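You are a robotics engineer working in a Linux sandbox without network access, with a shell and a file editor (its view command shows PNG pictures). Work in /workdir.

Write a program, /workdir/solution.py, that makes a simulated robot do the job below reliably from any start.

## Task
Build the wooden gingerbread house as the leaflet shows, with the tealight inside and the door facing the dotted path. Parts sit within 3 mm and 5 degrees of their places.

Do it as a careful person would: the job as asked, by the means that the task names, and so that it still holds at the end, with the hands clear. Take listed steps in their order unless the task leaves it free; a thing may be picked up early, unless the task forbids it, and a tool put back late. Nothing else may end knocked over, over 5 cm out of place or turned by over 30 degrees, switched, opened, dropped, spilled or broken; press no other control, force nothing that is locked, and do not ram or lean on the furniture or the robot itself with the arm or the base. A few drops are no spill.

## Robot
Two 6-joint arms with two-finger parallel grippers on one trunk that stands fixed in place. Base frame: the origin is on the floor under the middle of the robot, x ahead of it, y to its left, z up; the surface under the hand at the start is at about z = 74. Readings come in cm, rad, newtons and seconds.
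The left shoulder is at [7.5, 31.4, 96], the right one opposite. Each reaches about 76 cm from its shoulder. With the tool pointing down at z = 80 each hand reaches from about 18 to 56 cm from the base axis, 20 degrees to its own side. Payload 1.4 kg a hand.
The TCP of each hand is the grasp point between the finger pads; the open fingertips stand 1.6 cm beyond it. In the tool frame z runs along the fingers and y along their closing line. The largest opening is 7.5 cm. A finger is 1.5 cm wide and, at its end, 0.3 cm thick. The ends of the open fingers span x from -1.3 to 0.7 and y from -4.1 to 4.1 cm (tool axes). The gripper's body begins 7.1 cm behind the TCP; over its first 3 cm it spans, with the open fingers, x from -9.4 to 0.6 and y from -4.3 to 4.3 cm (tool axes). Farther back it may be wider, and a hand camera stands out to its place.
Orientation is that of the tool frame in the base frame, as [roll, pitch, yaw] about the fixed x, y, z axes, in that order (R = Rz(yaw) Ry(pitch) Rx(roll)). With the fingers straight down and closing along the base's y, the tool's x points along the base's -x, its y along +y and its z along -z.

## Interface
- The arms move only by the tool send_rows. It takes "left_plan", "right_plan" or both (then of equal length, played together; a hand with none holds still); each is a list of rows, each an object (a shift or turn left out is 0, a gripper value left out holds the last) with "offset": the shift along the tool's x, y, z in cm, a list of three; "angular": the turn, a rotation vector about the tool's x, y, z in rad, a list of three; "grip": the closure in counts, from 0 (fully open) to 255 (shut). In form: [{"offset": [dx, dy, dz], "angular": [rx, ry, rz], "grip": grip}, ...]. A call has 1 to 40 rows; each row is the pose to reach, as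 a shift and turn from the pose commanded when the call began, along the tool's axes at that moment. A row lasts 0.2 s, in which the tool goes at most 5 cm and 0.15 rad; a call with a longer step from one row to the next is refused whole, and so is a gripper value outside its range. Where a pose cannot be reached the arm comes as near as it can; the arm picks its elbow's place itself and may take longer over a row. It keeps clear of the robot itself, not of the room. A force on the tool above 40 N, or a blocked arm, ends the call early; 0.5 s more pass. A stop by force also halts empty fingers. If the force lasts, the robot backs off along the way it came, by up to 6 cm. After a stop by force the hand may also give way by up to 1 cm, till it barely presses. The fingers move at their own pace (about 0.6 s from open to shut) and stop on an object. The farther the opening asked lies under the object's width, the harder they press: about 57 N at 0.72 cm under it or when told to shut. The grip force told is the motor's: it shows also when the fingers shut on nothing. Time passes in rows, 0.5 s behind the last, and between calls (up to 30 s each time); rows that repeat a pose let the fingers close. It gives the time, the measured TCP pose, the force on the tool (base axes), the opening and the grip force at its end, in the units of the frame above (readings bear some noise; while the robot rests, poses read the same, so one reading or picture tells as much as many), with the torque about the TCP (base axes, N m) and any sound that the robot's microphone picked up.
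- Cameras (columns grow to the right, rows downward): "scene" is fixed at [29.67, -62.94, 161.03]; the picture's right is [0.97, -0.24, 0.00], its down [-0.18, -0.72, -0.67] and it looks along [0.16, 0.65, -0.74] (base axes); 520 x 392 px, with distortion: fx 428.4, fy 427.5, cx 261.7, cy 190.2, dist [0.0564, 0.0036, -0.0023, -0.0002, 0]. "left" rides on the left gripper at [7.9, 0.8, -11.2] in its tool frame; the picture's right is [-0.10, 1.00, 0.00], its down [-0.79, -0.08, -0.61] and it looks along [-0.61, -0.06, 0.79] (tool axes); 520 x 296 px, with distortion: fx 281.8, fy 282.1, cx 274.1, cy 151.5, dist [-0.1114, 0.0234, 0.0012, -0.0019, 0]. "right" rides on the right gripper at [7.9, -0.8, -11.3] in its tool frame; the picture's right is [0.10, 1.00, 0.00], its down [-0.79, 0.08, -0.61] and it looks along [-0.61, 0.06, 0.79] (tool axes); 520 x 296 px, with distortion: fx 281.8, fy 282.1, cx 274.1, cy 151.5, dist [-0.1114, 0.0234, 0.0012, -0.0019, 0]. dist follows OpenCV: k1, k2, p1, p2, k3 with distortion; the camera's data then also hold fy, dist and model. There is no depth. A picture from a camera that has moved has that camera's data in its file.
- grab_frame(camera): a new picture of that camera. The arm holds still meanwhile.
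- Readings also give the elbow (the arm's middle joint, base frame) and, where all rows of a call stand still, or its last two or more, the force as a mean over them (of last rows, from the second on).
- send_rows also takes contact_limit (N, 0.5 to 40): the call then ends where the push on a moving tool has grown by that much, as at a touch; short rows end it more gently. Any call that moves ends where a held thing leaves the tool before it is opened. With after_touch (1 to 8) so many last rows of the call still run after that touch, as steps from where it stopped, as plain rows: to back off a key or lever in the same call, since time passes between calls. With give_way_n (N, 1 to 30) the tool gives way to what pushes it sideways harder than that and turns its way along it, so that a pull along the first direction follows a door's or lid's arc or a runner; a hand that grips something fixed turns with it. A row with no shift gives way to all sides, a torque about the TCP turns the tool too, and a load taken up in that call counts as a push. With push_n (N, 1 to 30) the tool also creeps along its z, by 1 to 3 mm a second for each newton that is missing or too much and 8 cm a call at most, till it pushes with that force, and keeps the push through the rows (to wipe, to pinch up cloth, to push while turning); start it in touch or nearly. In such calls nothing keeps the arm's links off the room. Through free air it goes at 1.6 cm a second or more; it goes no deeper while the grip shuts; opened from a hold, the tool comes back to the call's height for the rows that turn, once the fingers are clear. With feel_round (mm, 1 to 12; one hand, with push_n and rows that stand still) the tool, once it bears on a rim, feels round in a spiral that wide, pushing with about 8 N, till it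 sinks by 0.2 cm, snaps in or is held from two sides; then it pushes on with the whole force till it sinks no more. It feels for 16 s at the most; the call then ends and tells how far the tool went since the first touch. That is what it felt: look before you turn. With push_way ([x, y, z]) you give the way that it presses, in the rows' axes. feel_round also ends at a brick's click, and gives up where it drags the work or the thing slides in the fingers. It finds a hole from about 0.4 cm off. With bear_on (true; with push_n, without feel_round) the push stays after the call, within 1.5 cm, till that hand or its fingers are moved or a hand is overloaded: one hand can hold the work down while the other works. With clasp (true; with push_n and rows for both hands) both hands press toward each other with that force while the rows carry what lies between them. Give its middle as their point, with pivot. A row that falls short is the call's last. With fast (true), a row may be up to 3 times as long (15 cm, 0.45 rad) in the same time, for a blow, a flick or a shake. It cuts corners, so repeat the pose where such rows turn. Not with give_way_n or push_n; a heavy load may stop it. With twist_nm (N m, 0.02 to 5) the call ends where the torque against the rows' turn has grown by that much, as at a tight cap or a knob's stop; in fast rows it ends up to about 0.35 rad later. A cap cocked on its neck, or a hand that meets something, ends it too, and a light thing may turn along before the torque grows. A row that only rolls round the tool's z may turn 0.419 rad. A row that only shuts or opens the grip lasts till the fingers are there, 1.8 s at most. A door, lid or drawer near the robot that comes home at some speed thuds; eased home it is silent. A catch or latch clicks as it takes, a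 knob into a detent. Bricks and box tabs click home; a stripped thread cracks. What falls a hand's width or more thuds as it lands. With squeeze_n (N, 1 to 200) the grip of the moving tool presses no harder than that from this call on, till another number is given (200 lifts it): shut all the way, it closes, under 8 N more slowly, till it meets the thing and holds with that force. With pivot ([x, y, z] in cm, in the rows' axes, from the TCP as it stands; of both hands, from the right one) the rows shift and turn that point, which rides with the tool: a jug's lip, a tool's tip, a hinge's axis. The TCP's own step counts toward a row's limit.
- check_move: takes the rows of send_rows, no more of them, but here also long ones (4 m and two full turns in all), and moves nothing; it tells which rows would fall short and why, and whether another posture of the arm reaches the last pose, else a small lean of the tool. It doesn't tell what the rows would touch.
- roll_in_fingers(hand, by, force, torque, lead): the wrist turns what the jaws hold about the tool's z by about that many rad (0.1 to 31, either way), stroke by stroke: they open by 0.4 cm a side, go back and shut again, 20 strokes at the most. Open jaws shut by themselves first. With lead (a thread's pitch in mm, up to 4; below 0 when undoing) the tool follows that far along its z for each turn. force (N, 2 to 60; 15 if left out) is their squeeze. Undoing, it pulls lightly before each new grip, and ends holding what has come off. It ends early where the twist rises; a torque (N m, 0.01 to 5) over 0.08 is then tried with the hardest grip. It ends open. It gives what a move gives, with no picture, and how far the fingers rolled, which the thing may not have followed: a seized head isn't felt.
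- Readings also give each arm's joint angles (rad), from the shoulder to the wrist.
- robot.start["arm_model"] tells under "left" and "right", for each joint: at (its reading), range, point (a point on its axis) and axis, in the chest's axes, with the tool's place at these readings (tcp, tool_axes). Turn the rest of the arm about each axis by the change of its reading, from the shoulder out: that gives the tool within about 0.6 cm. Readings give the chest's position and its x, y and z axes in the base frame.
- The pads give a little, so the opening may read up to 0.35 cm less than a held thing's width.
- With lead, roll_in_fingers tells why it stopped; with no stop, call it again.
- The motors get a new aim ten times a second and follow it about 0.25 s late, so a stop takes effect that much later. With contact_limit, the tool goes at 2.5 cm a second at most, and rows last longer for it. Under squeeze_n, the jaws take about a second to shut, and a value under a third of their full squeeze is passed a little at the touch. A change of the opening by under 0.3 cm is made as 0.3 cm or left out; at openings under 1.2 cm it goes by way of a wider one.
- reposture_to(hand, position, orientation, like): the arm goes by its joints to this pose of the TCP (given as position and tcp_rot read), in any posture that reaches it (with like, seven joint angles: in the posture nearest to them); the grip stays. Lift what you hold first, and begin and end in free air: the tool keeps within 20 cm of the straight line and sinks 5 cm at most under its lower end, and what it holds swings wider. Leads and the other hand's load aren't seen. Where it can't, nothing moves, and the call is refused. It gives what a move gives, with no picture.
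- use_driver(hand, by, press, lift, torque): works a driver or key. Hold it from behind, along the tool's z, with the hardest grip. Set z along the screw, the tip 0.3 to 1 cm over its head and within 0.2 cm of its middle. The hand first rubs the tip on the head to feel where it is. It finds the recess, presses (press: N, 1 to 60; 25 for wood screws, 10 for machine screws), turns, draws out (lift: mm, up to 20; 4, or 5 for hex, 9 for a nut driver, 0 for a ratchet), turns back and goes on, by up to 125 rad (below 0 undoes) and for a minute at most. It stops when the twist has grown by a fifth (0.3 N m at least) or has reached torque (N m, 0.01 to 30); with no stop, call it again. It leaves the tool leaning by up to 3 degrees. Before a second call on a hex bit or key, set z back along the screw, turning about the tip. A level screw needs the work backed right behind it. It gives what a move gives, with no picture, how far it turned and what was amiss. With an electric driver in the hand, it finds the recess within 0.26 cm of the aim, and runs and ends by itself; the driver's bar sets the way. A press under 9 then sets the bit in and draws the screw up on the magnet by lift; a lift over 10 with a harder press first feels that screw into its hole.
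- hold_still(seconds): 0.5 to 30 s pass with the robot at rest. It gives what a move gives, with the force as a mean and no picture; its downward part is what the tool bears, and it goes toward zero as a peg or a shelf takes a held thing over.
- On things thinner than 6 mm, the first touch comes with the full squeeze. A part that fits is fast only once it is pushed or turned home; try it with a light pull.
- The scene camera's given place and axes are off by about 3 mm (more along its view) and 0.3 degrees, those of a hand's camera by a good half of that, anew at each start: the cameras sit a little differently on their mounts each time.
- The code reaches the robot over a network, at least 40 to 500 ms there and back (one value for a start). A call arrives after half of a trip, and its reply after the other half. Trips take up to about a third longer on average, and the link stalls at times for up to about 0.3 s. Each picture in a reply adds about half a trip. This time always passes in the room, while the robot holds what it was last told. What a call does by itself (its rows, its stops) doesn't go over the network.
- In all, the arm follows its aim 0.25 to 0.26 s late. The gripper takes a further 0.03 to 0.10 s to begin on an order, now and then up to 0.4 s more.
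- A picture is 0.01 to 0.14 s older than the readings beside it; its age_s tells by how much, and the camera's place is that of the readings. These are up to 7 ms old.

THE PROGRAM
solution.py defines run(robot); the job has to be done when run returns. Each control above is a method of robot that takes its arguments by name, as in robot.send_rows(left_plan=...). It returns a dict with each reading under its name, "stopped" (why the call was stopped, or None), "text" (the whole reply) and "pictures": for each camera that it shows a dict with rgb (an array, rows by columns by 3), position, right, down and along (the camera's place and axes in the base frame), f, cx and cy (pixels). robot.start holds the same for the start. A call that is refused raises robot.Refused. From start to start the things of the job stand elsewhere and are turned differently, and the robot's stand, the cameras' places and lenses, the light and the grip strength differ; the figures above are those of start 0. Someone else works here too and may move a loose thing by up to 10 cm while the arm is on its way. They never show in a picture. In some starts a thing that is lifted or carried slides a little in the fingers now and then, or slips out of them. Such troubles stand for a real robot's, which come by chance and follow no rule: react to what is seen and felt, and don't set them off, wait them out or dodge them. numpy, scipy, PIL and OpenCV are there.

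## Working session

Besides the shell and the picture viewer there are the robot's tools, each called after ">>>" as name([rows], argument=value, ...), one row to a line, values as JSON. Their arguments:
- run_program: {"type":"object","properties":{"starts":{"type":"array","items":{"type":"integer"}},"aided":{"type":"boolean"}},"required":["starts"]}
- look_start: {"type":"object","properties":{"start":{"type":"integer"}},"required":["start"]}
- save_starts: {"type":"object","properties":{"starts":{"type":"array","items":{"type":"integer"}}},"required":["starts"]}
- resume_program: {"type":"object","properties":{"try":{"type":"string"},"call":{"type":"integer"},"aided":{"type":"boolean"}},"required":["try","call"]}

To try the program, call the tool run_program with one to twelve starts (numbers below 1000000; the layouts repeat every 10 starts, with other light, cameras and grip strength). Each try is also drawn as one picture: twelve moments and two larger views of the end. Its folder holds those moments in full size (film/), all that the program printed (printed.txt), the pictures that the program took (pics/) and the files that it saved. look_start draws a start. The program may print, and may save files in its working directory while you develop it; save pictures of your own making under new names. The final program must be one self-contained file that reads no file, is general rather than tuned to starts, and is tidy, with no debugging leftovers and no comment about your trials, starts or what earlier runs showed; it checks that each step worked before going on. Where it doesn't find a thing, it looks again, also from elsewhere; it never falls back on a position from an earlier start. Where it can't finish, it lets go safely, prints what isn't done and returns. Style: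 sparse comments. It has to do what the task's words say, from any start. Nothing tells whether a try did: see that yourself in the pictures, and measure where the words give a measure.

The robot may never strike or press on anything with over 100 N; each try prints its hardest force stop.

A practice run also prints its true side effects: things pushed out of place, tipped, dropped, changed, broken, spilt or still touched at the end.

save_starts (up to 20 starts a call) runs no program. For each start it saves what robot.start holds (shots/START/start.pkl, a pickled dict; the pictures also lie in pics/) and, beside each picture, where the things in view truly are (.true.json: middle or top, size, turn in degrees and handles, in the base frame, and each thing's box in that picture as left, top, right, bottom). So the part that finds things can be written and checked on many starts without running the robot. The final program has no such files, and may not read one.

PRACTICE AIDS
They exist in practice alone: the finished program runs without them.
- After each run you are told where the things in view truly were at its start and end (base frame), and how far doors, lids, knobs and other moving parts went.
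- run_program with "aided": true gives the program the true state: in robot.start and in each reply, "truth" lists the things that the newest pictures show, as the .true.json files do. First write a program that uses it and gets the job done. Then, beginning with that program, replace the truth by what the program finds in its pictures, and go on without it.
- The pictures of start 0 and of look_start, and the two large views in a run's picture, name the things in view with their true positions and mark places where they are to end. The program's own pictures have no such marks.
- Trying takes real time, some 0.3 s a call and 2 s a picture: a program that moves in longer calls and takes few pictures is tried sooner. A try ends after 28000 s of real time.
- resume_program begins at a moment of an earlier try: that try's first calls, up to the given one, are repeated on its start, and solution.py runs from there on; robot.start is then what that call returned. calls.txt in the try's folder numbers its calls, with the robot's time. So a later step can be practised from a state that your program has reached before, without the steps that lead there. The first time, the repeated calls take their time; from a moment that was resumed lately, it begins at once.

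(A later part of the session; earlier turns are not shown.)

View /tmp/v.png

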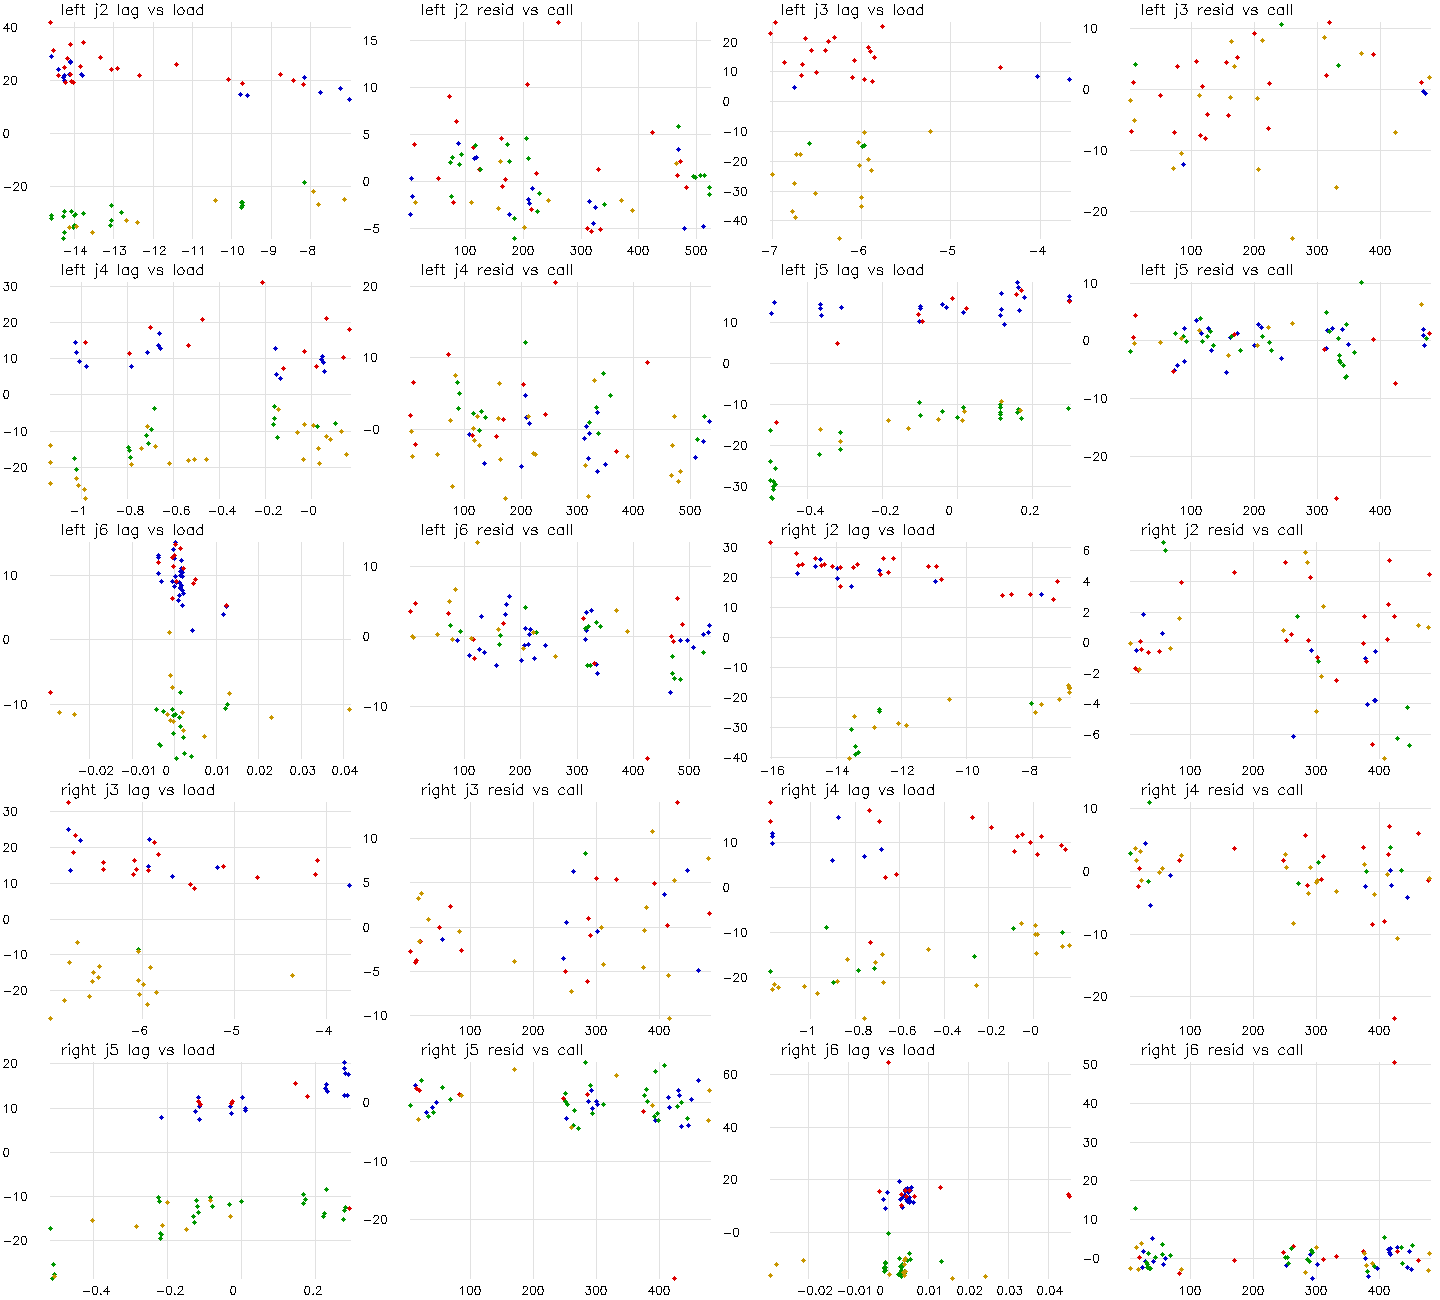

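```bash
cd /workdir && wc -l src/*.py dev/*.py my/dev.py && cat src/a_geom.py src/b_render.py
```

```text
    81 src/a_geom.py
   150 src/b_render.py
   153 src/c_models.py
   228 src/d_fit.py
    77 src/e_kin.py
   215 src/f_arm.py
   143 src/g_plan.py
   312 src/i_job.py
    17 dev/build.py
    10 dev/e1.py
    28 dev/e2.py
    43 dev/fake.py
   106 dev/hook.py
     1 dev/truths.py
    51 dev/view.py
    64 my/dev.py
  1679 total
import functools
import itertools

import cv2
import numpy as np
from scipy.spatial import ConvexHull
from scipy.spatial.transform import Rotation

# Lengths are in cm; a pose is a 4 x 4 matrix.
DEG = np.pi / 180
EX, EY, EZ = np.eye(3)
norm = np.linalg.norm


def unit(v):
    return np.asarray(v, float) / norm(v)


def skew(v):
    return np.array([[0, -v[2], v[1]], [v[2], 0, -v[0]], [-v[1], v[0], 0]])


def turn(vector):
    return cv2.Rodrigues(np.asarray(vector, float))[0]


def turn_of(R):
    return Rotation.from_matrix(R[:3, :3]).as_rotvec()


def pose(R=np.eye(3), p=(0, 0, 0)):
    T = np.eye(4)
    T[:3, :3], T[:3, 3] = R, p
    return T


def shift(x=0, y=0, z=0):
    return pose(p=(x, y, z))


def spin(axis, degrees):
    return pose(turn(np.multiply(axis, degrees * DEG)))


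def inv(T):
    return pose(T[:3, :3].T, -T[:3, :3].T @ T[:3, 3])


def apply(T, points):
    return np.asarray(points) @ T[:3, :3].T + T[:3, 3]


def gap(A, B):
    """Shift and turn, in base axes, that lead from pose B to pose A."""
    return np.r_[A[:3, 3] - B[:3, 3], turn_of(A[:3, :3] @ B[:3, :3].T)]


def offset(A, B):
    """Shift and turn of pose B from pose A, in the axes of A."""
    T = inv(A) @ B
    return np.r_[T[:3, 3], turn_of(T)]


def sizes(six):
    return np.multiply(six, [1, 1, 1, DEG, DEG, DEG])


def within(goal, T, tolerance, share=1.):
    return (abs(offset(goal, T)) < share * sizes(tolerance)).all()


def nudged(T, step):
    return pose(turn(step[3:]) @ T[:3, :3], T[:3, 3] + step[:3])


def heading(T):
    return np.arctan2(T[1, 0], T[0, 0]) / DEG


def lean(T):
    return np.arccos(np.clip(T[2, 2], -1, 1)) / DEG


# ---------------------------------------------------------------- drawing known shapes

class Block:
    """The convex hull of some points."""

    def __init__(self, points, colour, paint=(), hole=None):
        hull = ConvexHull(np.array(points, float))
        planes = hull.equations[np.unique(hull.equations.round(4), axis=0, return_index=True)[1]]
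        self.corners, self.normals, self.offsets = hull.points[hull.vertices], planes[:, :3], -planes[:, 3]
        self.colour, self.paint, self.hole = colour, paint, hole

    def cast(self, origin, R, rays):
        room = self.offsets - self.normals @ origin
        front = room < 0
        if not front.any():
            return np.zeros(0, int), np.zeros(0), np.zeros((0, 3))
        near = (self.normals @ R / room[:, None]).astype(np.float32)
        entry = near[front] @ rays
        first = entry.min(0)
        hit = np.flatnonzero(first > np.maximum((near[~front] @ rays).max(0), 1e-4))
        return hit, 1 / first[hit], self.normals[front][entry[:, hit].argmin(0)]

    def distance(self, points):
        return (points @ self.normals.T - self.offsets).max(-1)


class Turned:
    """A cone, cylinder or ball about an upright axis: radius squared = a + b z + c z z."""

    def __init__(self, z0, z1, r0, r1, colour, paint=(), hole=None, at=(0, 0), belly=None):
        heights = [z0, (z0 + z1) / 2, z1]
        radii = np.array([r0, belly or (r0 + r1) / 2, r1])
        self.square, self.span = np.polyfit(heights, radii ** 2, 2), (z0, z1)
        self.centre, r = np.array([*at, 0.]), radii.max()
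        self.corners = self.centre + list(itertools.product((-r, r), (-r, r), self.span))
        self.colour, self.paint, self.hole = colour, paint, hole

    def cast(self, origin, R, rays):
        (c, b, a), (z0, z1) = self.square, self.span
        (x, y, z), (dx, dy, dz) = origin - self.centre, R @ rays
        A = dx * dx + dy * dy - c * dz * dz
        B = x * dx + y * dy - (c * z + b / 2) * dz
        with np.errstate(all='ignore'):
            side = (-B - np.sqrt(B * B - A * (x * x + y * y - a - b * z - c * z * z))) / A
            height = z + side * dz
            side[~((height >= z0) & (height <= z1) & (side > 0))] = np.inf
            end = z1 if z > z1 else z0
            cap = (end - z) / dz
            inside = (x + cap * dx) ** 2 + (y + cap * dy) ** 2 <= a + b * end + c * end * end
            cap[~(inside & (cap > 0) & (not z0 < z < z1))] = np.inf
        hit = np.flatnonzero(np.minimum(side, cap) < np.inf)
        depth, flat = np.minimum(side, cap)[hit], (cap < side)[hit]
        normal = np.c_[x + depth * dx[hit], y + depth * dy[hit], -b / 2 - c * (z + depth * dz[hit])]
        normal[flat] = EZ if z > z1 else -EZ
        return hit, depth, normal / (norm(normal, axis=1)[:, None] + 1e-9)

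    def distance(self, points):
        x, y, z = np.moveaxis(points - self.centre, -1, 0)
        level = np.clip(z, *self.span)
        radial = np.hypot(x, y) - np.sqrt(np.maximum(np.polyval(self.square, level), 0))
        return np.maximum(radial, np.maximum(z - self.span[1], self.span[0] - z))


def box(x, y, z, colour, **more):
    return Block(list(itertools.product(x, y, z)), colour, **more)


def ball(z, r, colour, **more):
    return Turned(z - r, z + r, 0, 0, colour, belly=r, **more)


class Lens:
    FINE = 2
    known = {}

    def __init__(self, picture):
        self.size = picture['rgb'].shape[:2]
        self.K = np.array([[picture['f'], 0, picture['cx']], [0, picture['fy'], picture['cy']], [0, 0, 1]])
        self.dist = np.array(picture['dist'], float)
        # Scattered sample points keep straight edges from snapping to the pixel grid.
        grid = np.mgrid[:self.size[0] * self.FINE, :self.size[1] * self.FINE][::-1]
        spots = (grid + .5 + np.random.default_rng(0).uniform(-.5, .5, grid.shape)) / self.FINE - .5
        self.grid = self.rays(spots.reshape(2, -1).T).T.reshape(3, *grid.shape[1:]).astype(np.float32)

    @classmethod
    def of(cls, picture):
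        key = (picture['f'], picture['cx'], picture['cy'], *picture['dist'])
        if key not in cls.known:
            cls.known[key] = cls(picture)
        return cls.known[key]

    def rays(self, pixels):
        flat = cv2.undistortPoints(np.reshape(pixels, (-1, 1, 2)).astype(float), self.K, self.dist)[:, 0]
        return np.c_[flat, np.ones(len(flat))]

    def pixels(self, points):
        depth = np.maximum(points[..., 2], .05)
        x, y = np.clip(points[..., 0] / depth, -1.6, 1.6), np.clip(points[..., 1] / depth, -1.2, 1.2)
        k1, k2, p1, p2 = self.dist[:4]
        r = x * x + y * y
        gain = 1 + k1 * r + k2 * r * r
        u = x * gain + 2 * p1 * x * y + p2 * (r + 2 * x * x)
        v = y * gain + 2 * p2 * x * y + p1 * (r + 2 * y * y)
        return np.stack([self.K[0, 0] * u + self.K[0, 2], self.K[1, 1] * v + self.K[1, 2]], -1)

    def window(self, points, margin):
        """Rows and columns of the fine grid that hold these points."""
        spots = (self.pixels(points) + .5) * self.FINE
        limit = np.array(self.size[::-1]) * self.FINE
        (x0, y0), (x1, y1) = np.clip([spots.min(0) - margin, spots.max(0) + margin], 0, limit).astype(int)
        return (y0, y1, x0, x1) if points[:, 2].max() > .5 else (0, 0, 0, 0)


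def draw(lens, camera, bodies, window=None):
    """Colour, depth and body number on the lens's fine grid; bodies are (solids, pose)."""
    shape = lens.grid.shape[1:]
    colour, depth = np.empty((*shape, 3), np.float32), np.full(shape, 1e3, np.float32)
    colour[:] = CLOTH
    owner = np.full(shape, -1, np.int16)
    top, bottom, left, right = window or (0, shape[0], 0, shape[1])
    for number, (solids, T) in enumerate(bodies):
        eye = inv(T) @ camera
        origin, R = eye[:3, 3], eye[:3, :3]
        for solid in solids:
            y0, y1, x0, x1 = lens.window((solid.corners - origin) @ R, 6)
            y0, y1, x0, x1 = max(y0, top), min(y1, bottom), max(x0, left), min(x1, right)
            if y1 <= y0 or x1 <= x0:
                continue
            rays = lens.grid[:, y0:y1, x0:x1].reshape(3, -1)
            hit, far, normal = solid.cast(origin, R, rays)
            at = (y0 + hit // (x1 - x0)) * shape[1] + x0 + hit % (x1 - x0)
            seen = far < depth.ravel()[at]
            hit, far, at, shade = hit[seen], far[seen], at[seen], .76 + .24 * (normal @ T[2, :3])[seen]
            tint = np.tile(np.float32(solid.colour), (len(hit), 1))
            if solid.paint or solid.hole:
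                way = R @ rays[:, hit]
                spot = (origin[:, None] + way * far).astype(np.float32)
                for covers, dye in solid.paint:
                    tint[covers(*spot)] = dye
                if solid.hole:
                    inside, dye = solid.hole
                    back = np.where(way[2] < 0, solid.corners[:, 2].min(), solid.corners[:, 2].max())
                    mouth = inside(*spot[:2])
                    tint[mouth] = dye
                    keep = ~(mouth & inside(*(spot + way * (back - spot[2]) / way[2])[:2]))
                    far, at, shade, tint = far[keep], at[keep], shade[keep], tint[keep]
            colour.reshape(-1, 3)[at], depth.ravel()[at], owner.ravel()[at] = tint * shade[:, None], far, number
    return colour, depth, owner
```

```bash
cd /workdir && cat src/c_models.py
```

```text
# ---------------------------------------------------------------- the kit and the hand
# Each shape stands on z = 0. The house's origin lies under the ring, with y toward its back.

CLOTH, SNOW, ICING, DARK = (84, 102, 105), (190, 178, 160), (200, 190, 172), (52, 50, 48)
RED, GREEN, YELLOW, BROWN, WOOD = (130, 25, 24), (35, 68, 41), (200, 153, 48), (126, 74, 38), (155, 118, 70)
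FLOOR, HALF_WIDTH, HALF_LENGTH, APEX, SLOPE = 1.6, 4.5, 5., 10.6, 40
FIR_PEGS, LAMP_PEG = [(7.1, -9.9), (-7.1, -9.9)], (-3, -11)
SIDES = (1, -1)


def stroke(x, z, a, b, r):
    (ax, az), (dx, dz) = a, np.subtract(b, a)
    t = np.clip(((x - ax) * dx + (z - az) * dz) / (dx * dx + dz * dz), 0, 1)
    return np.hypot(x - ax - t * dx, z - az - t * dz) < r


def disc(height, r, dye):
    return lambda x, y, z: np.hypot(x, z - height) < r, dye


def bands(heights, half, dye):
    return lambda x, y, z: (abs(z[:, None] - heights) < half).any(1), dye


def windows(cx, cz, hx, hz, frame):
    def panes(x, y, z):
        u, v = abs(abs(x) - cx), abs(z - cz)
        return (np.minimum(u, v) > .075) & (u < hx - frame) & (v < hz - frame)

    return [(lambda x, y, z: (abs(abs(x) - cx) < hx) & (abs(z - cz) < hz), ICING), (panes, YELLOW)]


def beads(first, count, r, dye):
    return lambda x, y, z: np.hypot(abs(abs(x[:, None]) - first - 1.61 * np.arange(count)).min(1), z - .745) < r, dye


def plate(outline, **more):
    return Block([(x, y, z) for x, z in outline for y in (-.3, .3)], BROWN, **more)


def post(sx, sy):
    def stripes(x, y, z):
        end, side = sy * y > 5.93, sx * x > 5.42
        u = np.where(end, -sy * (x - sx * 4.765), sx * (y - sy * 5.265))
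        return (end | side) & (abs(u) < .6) & (abs(z - 4.365) < 2.715) & ((z - .626 * u - .34) % 1.104 < .52)

    def upright(x, y, **more):
        return box(np.multiply(x, sx), np.multiply(y, sy), (FLOOR, 7.6), SNOW, **more)

    return [upright((4.1, 5.43), (4.6, 5.94), paint=[(stripes, RED)]), upright((3.6, 4.1), (5.4, 5.93)),
            upright((4.9, 5.42), (4.1, 4.6)), upright((3.6, 4.1), (4.1, 4.6))]


def base_shape():
    def dots(cx, cy):
        return lambda x, y, z: np.hypot(x - cx, abs(y - cy) - 1.6) < .63

    slab = [(sx * (7.5 + r * np.cos(a)), sy * (7.75 + r * np.sin(a)) - 2.75, z)
            for sx in SIDES for sy in SIDES for a in np.linspace(0, np.pi / 2, 5)
            for r, z in ((2.28, 0), (2.52, .25), (2.52, FLOOR - .16), (2.36, FLOOR))]
    return [Block(slab, SNOW, [(dots(.4, -8.4), RED), (dots(-.4, -10), GREEN)]),
            Turned(FLOOR, 2.15, 2.34, 2.34, RED, hole=(lambda x, y: np.hypot(x, y) < 2, (92, 18, 17))),
            *(Turned(FLOOR, 2.85, .39, .39, (175, 135, 80), at=at) for at in (*FIR_PEGS, LAMP_PEG)),
            *(solid for sx in SIDES for sy in SIDES for solid in post(sx, sy))]


def gable_shape(paint):
    def tab(half, length):
        return [(side * u, 0, v) for side in SIDES
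                for u, v in ((half, -.2), (half, length - .3), (.58 * half, length))]

    icing = (lambda x, y, z: stroke(abs(x), z, (0, 9.68), (3.22, 7), .14), ICING)
    tabs = [apply(shift(z=APEX), tab(.29, 1.7))]
    tabs += [apply(shift(z=APEX) @ spin(EY, side * SLOPE) @ shift(side * 2.88), tab(.475, 1.1)) for side in SIDES]
    return [plate([(-4.05, 0), (4.05, 0), (4.05, 7.2), (0, APEX), (-4.05, 7.2)], paint=[icing] + paint),
            *(plate(points[:, ::2]) for points in tabs)]


def snowflake(x, y, z):
    spot = z - 7 + 1j * x
    spot = abs(spot) * np.exp(1j * abs((np.angle(spot) + np.pi / 6) % (np.pi / 3) - np.pi / 6))
    return stroke(spot.real, spot.imag, (0, 0), (.97, 0), .07) | stroke(spot.real, spot.imag, (.55, 0), (.8, .25), .07)


def arch(r, dye):
    return lambda x, y, z: (np.hypot(x, np.maximum(z - 3.35, 0)) < r) & (z > .3), dye


def scallops(x, y, z):
    u = np.where(x > 1.4, x - 1.71, x + .1)
    return (z > .59) & ((u > -.05) & (abs(np.hypot(u, y % 1.725 - .8625) - .8625) < .1) | (x > 3.33))


DOOR = [disc(7, .82, ICING), disc(7, .56, YELLOW), arch(1.45, ICING), arch(1.15, RED),
        disc(3.27, .74, (60, 60, 35)), disc(3.27, .35, RED)]
KNOB, FLAME = (50, 110, 55), (205, 140, 50)
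SHAPES = {
    'base': base_shape(),
    'holder': [box((-11.2, 11.2), (-4.2, 4.2), (0, .8), (70, 50, 25)),
               *(box((-11.2, 11.2), y, (0, 2.2), WOOD) for y in ((-4.22, -2.85), (-1.97, 1.97), (2.85, 4.22)))],
    'tealight': [Turned(0, 1.7, 1.87, 1.88, (180, 160, 118)), Turned(1.7, 2.22, .31, .4, FLAME),
                 Turned(2.22, 3.6, .4, .03, FLAME, belly=.25)],
    'side wall': [plate([(side * x, z) for side in SIDES for x, z in ((4.35, 0), (4.54, .25), (4.54, 6.2))],
                        paint=windows(1.77, 3.26, 1.11, 1.39, .26) + [beads(0, 3, .27, ICING), beads(.8, 2, .2, RED)])],
    'window gable': gable_shape(windows(0, 3.37, 1.71, 1.52, .24) + [(snowflake, ICING)]),
    'door gable': gable_shape(DOOR) + [box((-1.57, 1.57), (-.6, .6), (5.05, 5.33), ICING)],
    'roof panel': [box((-4.1, 4.1), (-6.9, 6.9), (0, .6), BROWN, paint=[(scallops, ICING)],
                       hole=(lambda x, y: (abs(x + 1.7) < .565) & (abs(abs(y) - 5) < .35), (40, 26, 18))),
                   Turned(.6, 1.6, .94, .91, KNOB), Turned(1.6, 2.4, .91, 0, KNOB, belly=.78)],
    'ridge bar': [box((-1.2, 1.2), (-6.6, 6.6), (0, 1.05), SNOW,
                      hole=(lambda x, y: np.hypot(x, abs(y) - 5) < .45, (90, 78, 55))),
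                  Turned(1.05, 2.35, .48, .48, SNOW), Turned(2.35, 2.5, .48, .36, SNOW),
                  *(Turned(1.05, 1.33, .36, 0, RED, at=(0, y), belly=.29) for y in (-3.4, -2.1, 2.1, 3.4))],
    'chimney': [Turned(0, 2.58, 1.09, 1.09, RED, paint=[bands((.63, 1.33, 2.03), .1, (185, 150, 135))]),
                Turned(2.58, 2.95, 1.27, 1.29, SNOW), Turned(2.95, 3.3, 1.29, .48, SNOW, belly=1.04)],
    'fir': [Turned(0, 1.73, 1.12, 1.05, (50, 32, 20)), Turned(1.73, 3.21, 1.6, .77, GREEN),
            Turned(3.21, 4.65, 1.3, .52, GREEN), Turned(4.65, 6.2, .9, .03, GREEN)],
    'lamp post': [Turned(0, 1.6, 1.07, 1.07, (105, 20, 24)), Turned(1.6, 2.05, 1.11, .61, SNOW),
                  Turned(2.05, 5, .61, .61, SNOW, paint=[bands((2.5, 3.3, 4.1), .135, RED)]),
                  ball(5.33, .87, YELLOW)],
}


def finger_shape(side):
    sections = [(1.6, -.65, .55, 0, .29, .29), (-1.03, -2.87, .53, .06, .77, .6), (-4.6, -6.15, .56, .55, 2.23, 1.5)]
    rings = [[(back, side * inner, z), (front, side * inner, z), (front, side * outer, z), (back, side * heel, z)]
             for z, back, front, inner, outer, heel in sections]
    return [Block(rings[0] + rings[1], DARK), Block(rings[1] + rings[2], DARK)]


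FINGERS = [finger_shape(side) for side in SIDES]
WRIST = [box((-9.4, .7), (-4.3, 4.3), (-10, -7.1), DARK), Turned(-20, -10, 2.9, 2.9, DARK, at=(-4.4, 0)),
         box((-2, 10), (-2.3, 2.3), (-14, -9.8), DARK)]
KNUCKLES = [[box((-9.4, .6), (0, side * 2.3), (-7.1, -4.6), DARK)] for side in SIDES]
SHELF = Block(list(itertools.product((-15, 16.5), (-43, 43), (84, 91.5))), DARK)


def hand_balls(width, lens):
    """Centres and radii of balls that fill the hand, in the tool's axes."""
    balls = [(x, y, -8.5, 1.6) for x in np.linspace(-8, -.8, 4) for y in np.linspace(-2.9, 2.9, 4)]
    balls += [(-4.4, 0, -12, 3.1), (-4.4, 0, -16.6, 3.6), (1.5, 0, -12.5, 1.2), (4.5, 0, -12.5, 1.2)]
    balls += [(*apply(lens, (0, 0, -1.2)), 1.9)]
    for side in SIDES:
        balls += [(x, side * (width / 2 + 1.15), -5.8, 1.3) for x in np.linspace(-8.2, -.6, 5)]
        for z in (1.44, 1.05, .55, -.1, -.8, -1.6, -2.4, -3.2, -4):
            back, inner, outer = (np.interp(z, (-4.6, -1.03, 1.6), column)
                                  for column in ((-6.15, -2.87, -.65), (.55, .06, 0), (2.23, .77, .29)))
            r = (outer - inner) / 2
            count = int((.55 - back - 2 * r) / max(1.8 * r, .5)) + 2
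            balls += [(x, side * (width / 2 + inner + r), z, r) for x in np.linspace(back + r, .55 - r, count)]
    return np.array(balls)
```

```bash
cd /workdir && cat src/d_fit.py
```

```text
# ---------------------------------------------------------------- fitting shapes to pictures

OPPONENT = np.float32([[.5, 1.1, .6], [.5, -1.1, .6], [.5, 0, -1.2]]) / np.float32(SNOW)[:, None]
PROFILE = np.arange(-3, 3.1, .5)


class Frame:
    """A pose that may be known only roughly."""

    def __init__(self, T, spread=None):
        self.T = T
        self.loosen(spread)

    def loosen(self, spread, prior=None):
        """Spread is in the frame's own axes: six sizes in cm and degrees, a covariance, or none."""
        if np.ndim(spread) == 1:
            spread = np.diag(sizes(spread) ** 2)
        self.prior = self.T if prior is None else prior
        self.cover, self.stiff = spread, None if spread is None else np.linalg.inv(spread)

    def step(self, by):
        self.T = self.T @ nudged(np.eye(4), by)

    def moved(self):
        return offset(self.prior, self.T)


def placed(chain):
    T = np.eye(4)
    for frame in chain:
        T = T @ frame.T
    return T


class Body:
    """Solids at the end of a chain of frames; one that isn't tracked only hides others."""

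    def __init__(self, solids, *chain, tracked=True, margin=0):
        self.solids, self.chain, self.tracked, self.margin = solids, chain, tracked, margin
        self.edges = self.matched = 0

    @property
    def T(self):
        return placed(self.chain)

    @property
    def share(self):
        return self.matched / max(self.edges, 1)

    def corners(self):
        return apply(self.T, np.vstack([solid.corners for solid in self.solids]))


class View:
    def __init__(self, picture, *chain):
        self.lens, self.chain, self.rgb = Lens.of(picture), chain, picture['rgb'].astype(np.float32)
        self.tones, self.blur = self.rgb @ OPPONENT, .9

    @property
    def T(self):
        return placed(self.chain)

    def pixels(self, points):
        return self.lens.pixels(apply(inv(self.T), points))


def sampled(image, spots):
    spots = spots.astype(np.float32)
    return cv2.remap(image, spots[..., 0], spots[..., 1], cv2.INTER_LINEAR, borderMode=cv2.BORDER_REPLICATE)


class Edges:
    """The colour edges that the tracked bodies should show in a view, each with its profile."""

    def __init__(self, view, bodies, most=350):
        self.view, self.bodies, fine, camera = view, bodies, Lens.FINE, view.T
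        corners = np.vstack([body.corners() for body in bodies if body.tracked])
        window = y0, y1, x0, x1 = view.lens.window(apply(inv(camera), corners), 16)
        self.owner = np.zeros(0, int)
        if min(y1 - y0, x1 - x0) < 24:
            return
        drawn = draw(view.lens, camera, [(body.solids, body.T) for body in bodies], window)
        colour, depth, owner = (layer[y0:y1, x0:x1] for layer in drawn)
        tones = cv2.transform(colour, OPPONENT.T)
        soft = cv2.GaussianBlur(tones, (0, 0), view.blur * fine)

        size = np.ones((1, 3), np.float32)
        steps = [cv2.transform(cv2.absdiff(tones[:-1, :-1], other), size) > .42
                 for other in (tones[1:, :-1], tones[:-1, 1:])]
        row, col = np.nonzero((steps[0] | steps[1])[7:-7, 7:-7])
        row, col = row + 7, col + 7
        down = steps[0][row, col]
        nearer = depth[row + down, col + ~down] < depth[row, col]
        front = row + (down & nearer), col + (~down & nearer)
        tracked = np.array([body.tracked for body in bodies] + [False])
        cells = (row // 4 * 1000 + col // 4) * len(tracked) + owner[front]
        keep = np.random.default_rng(0).permutation(np.unique(cells, return_index=True)[1])
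        keep = keep[tracked[owner[front][keep]]]
        keep = np.concatenate([keep[owner[front][keep] == n][:most] for n in range(len(bodies))])
        if not len(keep):
            return
        spot = np.c_[col + ~down / 2, row + down / 2][keep]
        far, owner = depth[front][keep], owner[front][keep]

        around = spot[:, None] + np.array(list(itertools.product((-2, 0, 2), repeat=2)))
        gx, gy = (sampled(soft, around + e) - sampled(soft, around - e) for e in np.eye(2))
        a, b = (gx * gx - gy * gy).sum((1, 2)), 2 * (gx * gy).sum((1, 2))
        angle = np.arctan2(b, a) / 2
        normal = np.c_[np.cos(angle), np.sin(angle)]
        profile = sampled(soft, spot[:, None] + fine * PROFILE[:, None] * normal[:, None])
        profile -= profile.mean(1, keepdims=True)
        strength = norm(profile, axis=(1, 2))
        good = (np.hypot(a, b) > .7 * (gx * gx + gy * gy).sum((1, 2))) & (strength > .3)
        if not good.any():
            return
        self.owner, self.normal, self.strength = owner[good], normal[good], strength[good]
        self.profile = profile[good] / self.strength[:, None, None]
        self.spot = (spot[good] + (x0, y0) + .5) / fine - .5
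        self.local = apply(camera, view.lens.rays(self.spot) * far[good, None])
        for n in np.unique(self.owner):
            self.local[self.owner == n] = apply(inv(bodies[n].T), self.local[self.owner == n])

    def points(self):
        poses = np.array([body.T for body in self.bodies])[self.owner]
        return np.einsum('nij,nj->ni', poses[:, :3, :3], self.local) + poses[:, :3, 3]

    def match(self, reach):
        """Looks along each edge's normal, up to reach pixels, for its profile."""
        here = self.view.pixels(self.points())
        moves = np.arange(-reach, reach + .1, .5)
        line = np.arange(PROFILE[0] - reach, PROFILE[-1] + reach + .1, .5)
        strip = sampled(self.view.tones, here[:, None] + line[:, None] * self.normal[:, None])
        pieces = np.lib.stride_tricks.sliding_window_view(strip, len(PROFILE), axis=1)
        overlap = np.einsum('nmcp,npc->nm', pieces, self.profile)
        power = np.einsum('nmcp,nmcp->nm', pieces, pieces) - (pieces.sum(3) ** 2).sum(2) / len(PROFILE)
        alike = overlap / np.sqrt(np.maximum(power, 0) + (.15 * self.strength[:, None]) ** 2)
        score = alike * np.clip(overlap / self.strength[:, None] / .5, 0, 1) - .15 * (moves / reach) ** 2
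        index, best = np.arange(len(here)), np.clip(score.argmax(1), 1, len(moves) - 2)
        before, peak, after = (alike[index, best + k] for k in (-1, 0, 1))
        move = moves[best] + .25 * np.clip((after - before) / np.maximum(2 * peak - before - after, 1e-4), -2, 2)
        self.goal = here + move[:, None] * self.normal
        inside = ((self.goal > 2) & (self.goal < np.array(self.view.lens.size[::-1]) - 3)).all(1)
        self.weight = np.clip((score[index, best] - .55) / .3, 0, 1) * np.minimum(self.strength, 1.2) * inside

    def misses(self):
        return ((self.view.pixels(self.points()) - self.goal) * self.normal).sum(1)

    def slopes(self, frames, way=None):
        """How each edge moves in the picture as each frame shifts and turns in its own axes."""
        points, way = self.points(), self.normal if way is None else way
        here = self.view.pixels(points)
        pull = np.stack([((self.view.pixels(points + .01 * e) - here) * way).sum(1) / .01 for e in np.eye(3)], 1)
        J = np.zeros((len(points), len(frames), 6))
        chains = [(self.view.chain, -1, slice(None))]
        chains += [(self.bodies[n].chain, 1, self.owner == n) for n in np.unique(self.owner)]
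        for chain, sign, mine in chains:
            for k, frame in enumerate(chain):
                if frame in frames:
                    T = placed(chain[:k + 1])
                    both = np.c_[pull[mine] @ T[:3, :3], np.cross(points[mine] - T[:3, 3], pull[mine]) @ T[:3, :3]]
                    J[mine, frames.index(frame)] += sign * both
        return J.reshape(len(points), -1)

    def likeness(self, frame, steps, width):
        """Counts, for each of many steps of a frame, the edges that would meet their like in the picture."""
        motion = np.stack([self.slopes([frame], way) for way in np.eye(2)], 1)
        some = np.random.default_rng(0).permutation(np.flatnonzero(motion.any((1, 2))))[:200]
        if not len(some):
            return 0
        spots = self.spot[some] + (steps @ motion[some].reshape(-1, 6).T).reshape(len(steps), -1, 2)
        tones, across = cv2.GaussianBlur(self.view.tones, (0, 0), width / 2), width * self.normal[some]
        seen = sampled(tones, spots + across) - sampled(tones, spots - across)
        wanted = self.profile[some, -3] - self.profile[some, 2]
        wanted /= norm(wanted, axis=1)[:, None] + .1
        return (np.clip((seen * wanted).sum(2) / np.sqrt((seen * seen).sum(2) + .03), 0, 1) ** 2).sum(1)


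def edge_sets(views, bodies):
    return [edges for edges in (Edges(view, bodies) for view in views) if len(edges.owner)]


def hunt(views, bodies, frame, count=2500):
    """Tries many poses of a frame that is too loose for a fit, and keeps the likeliest."""
    sets, rng, steps = edge_sets(views, bodies), np.random.default_rng(0), np.zeros((1, 6))
    scatter = np.linalg.cholesky(np.linalg.inv(frame.stiff)).T
    for size, width in ((1.3, 3.5), (.45, 2.5), (.2, 2), (.08, 1.5)):
        tries = steps[rng.integers(len(steps), size=count)] + size * rng.normal(size=(count, 6)) @ scatter
        steps = np.vstack([steps, tries])
        score = sum(edges.likeness(frame, steps, width) for edges in sets) - .3 * (steps @ frame.stiff * steps).sum(1)
        steps = steps[np.argsort(-score)[:30]]
    frame.step(steps[0])


def fit(views, bodies, rounds=((8, 5), (4, 2.5), (2,))):
    """Moves the loose frames till the bodies' edges lie on those of the pictures."""
    frames = list(dict.fromkeys(f for item in views + bodies for f in item.chain if f.stiff is not None))
    sets = []
    for reaches in rounds:
        sets = edge_sets(views, bodies)
        for reach in reaches:
            for edges in sets:
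                edges.match(reach)
            for scale in (.5 * reach, .25 * reach, .2 * reach):
                settle(frames, sets, scale)
    for n, body in enumerate(bodies):
        body.edges = sum((edges.owner == n).sum() for edges in sets)
        body.matched = sum(((edges.owner == n) & (edges.weight > .1) & (abs(edges.misses()) < 1)).sum()
                           for edges in sets)
    return sets


def settle(frames, sets, scale):
    H, g = np.zeros((6 * len(frames),) * 2), np.zeros(6 * len(frames))
    for k, frame in enumerate(frames):
        mine = slice(6 * k, 6 * k + 6)
        H[mine, mine], g[mine] = frame.stiff, frame.stiff @ frame.moved()
    for edges in sets:
        miss, J = edges.misses(), edges.slopes(frames)
        # Neighbouring edge points err together, so each counts for little.
        weight = edges.weight / (1 + (miss / scale) ** 2) / (1 + scale) ** 2
        H += J.T @ (J * weight[:, None])
        g += J.T @ (miss * weight)
    cover = np.linalg.inv(H)
    for k, (frame, step) in enumerate(zip(frames, (-cover @ g).reshape(-1, 6))):
        frame.step(step)
        frame.cover = cover[6 * k:6 * k + 6, 6 * k:6 * k + 6]
```

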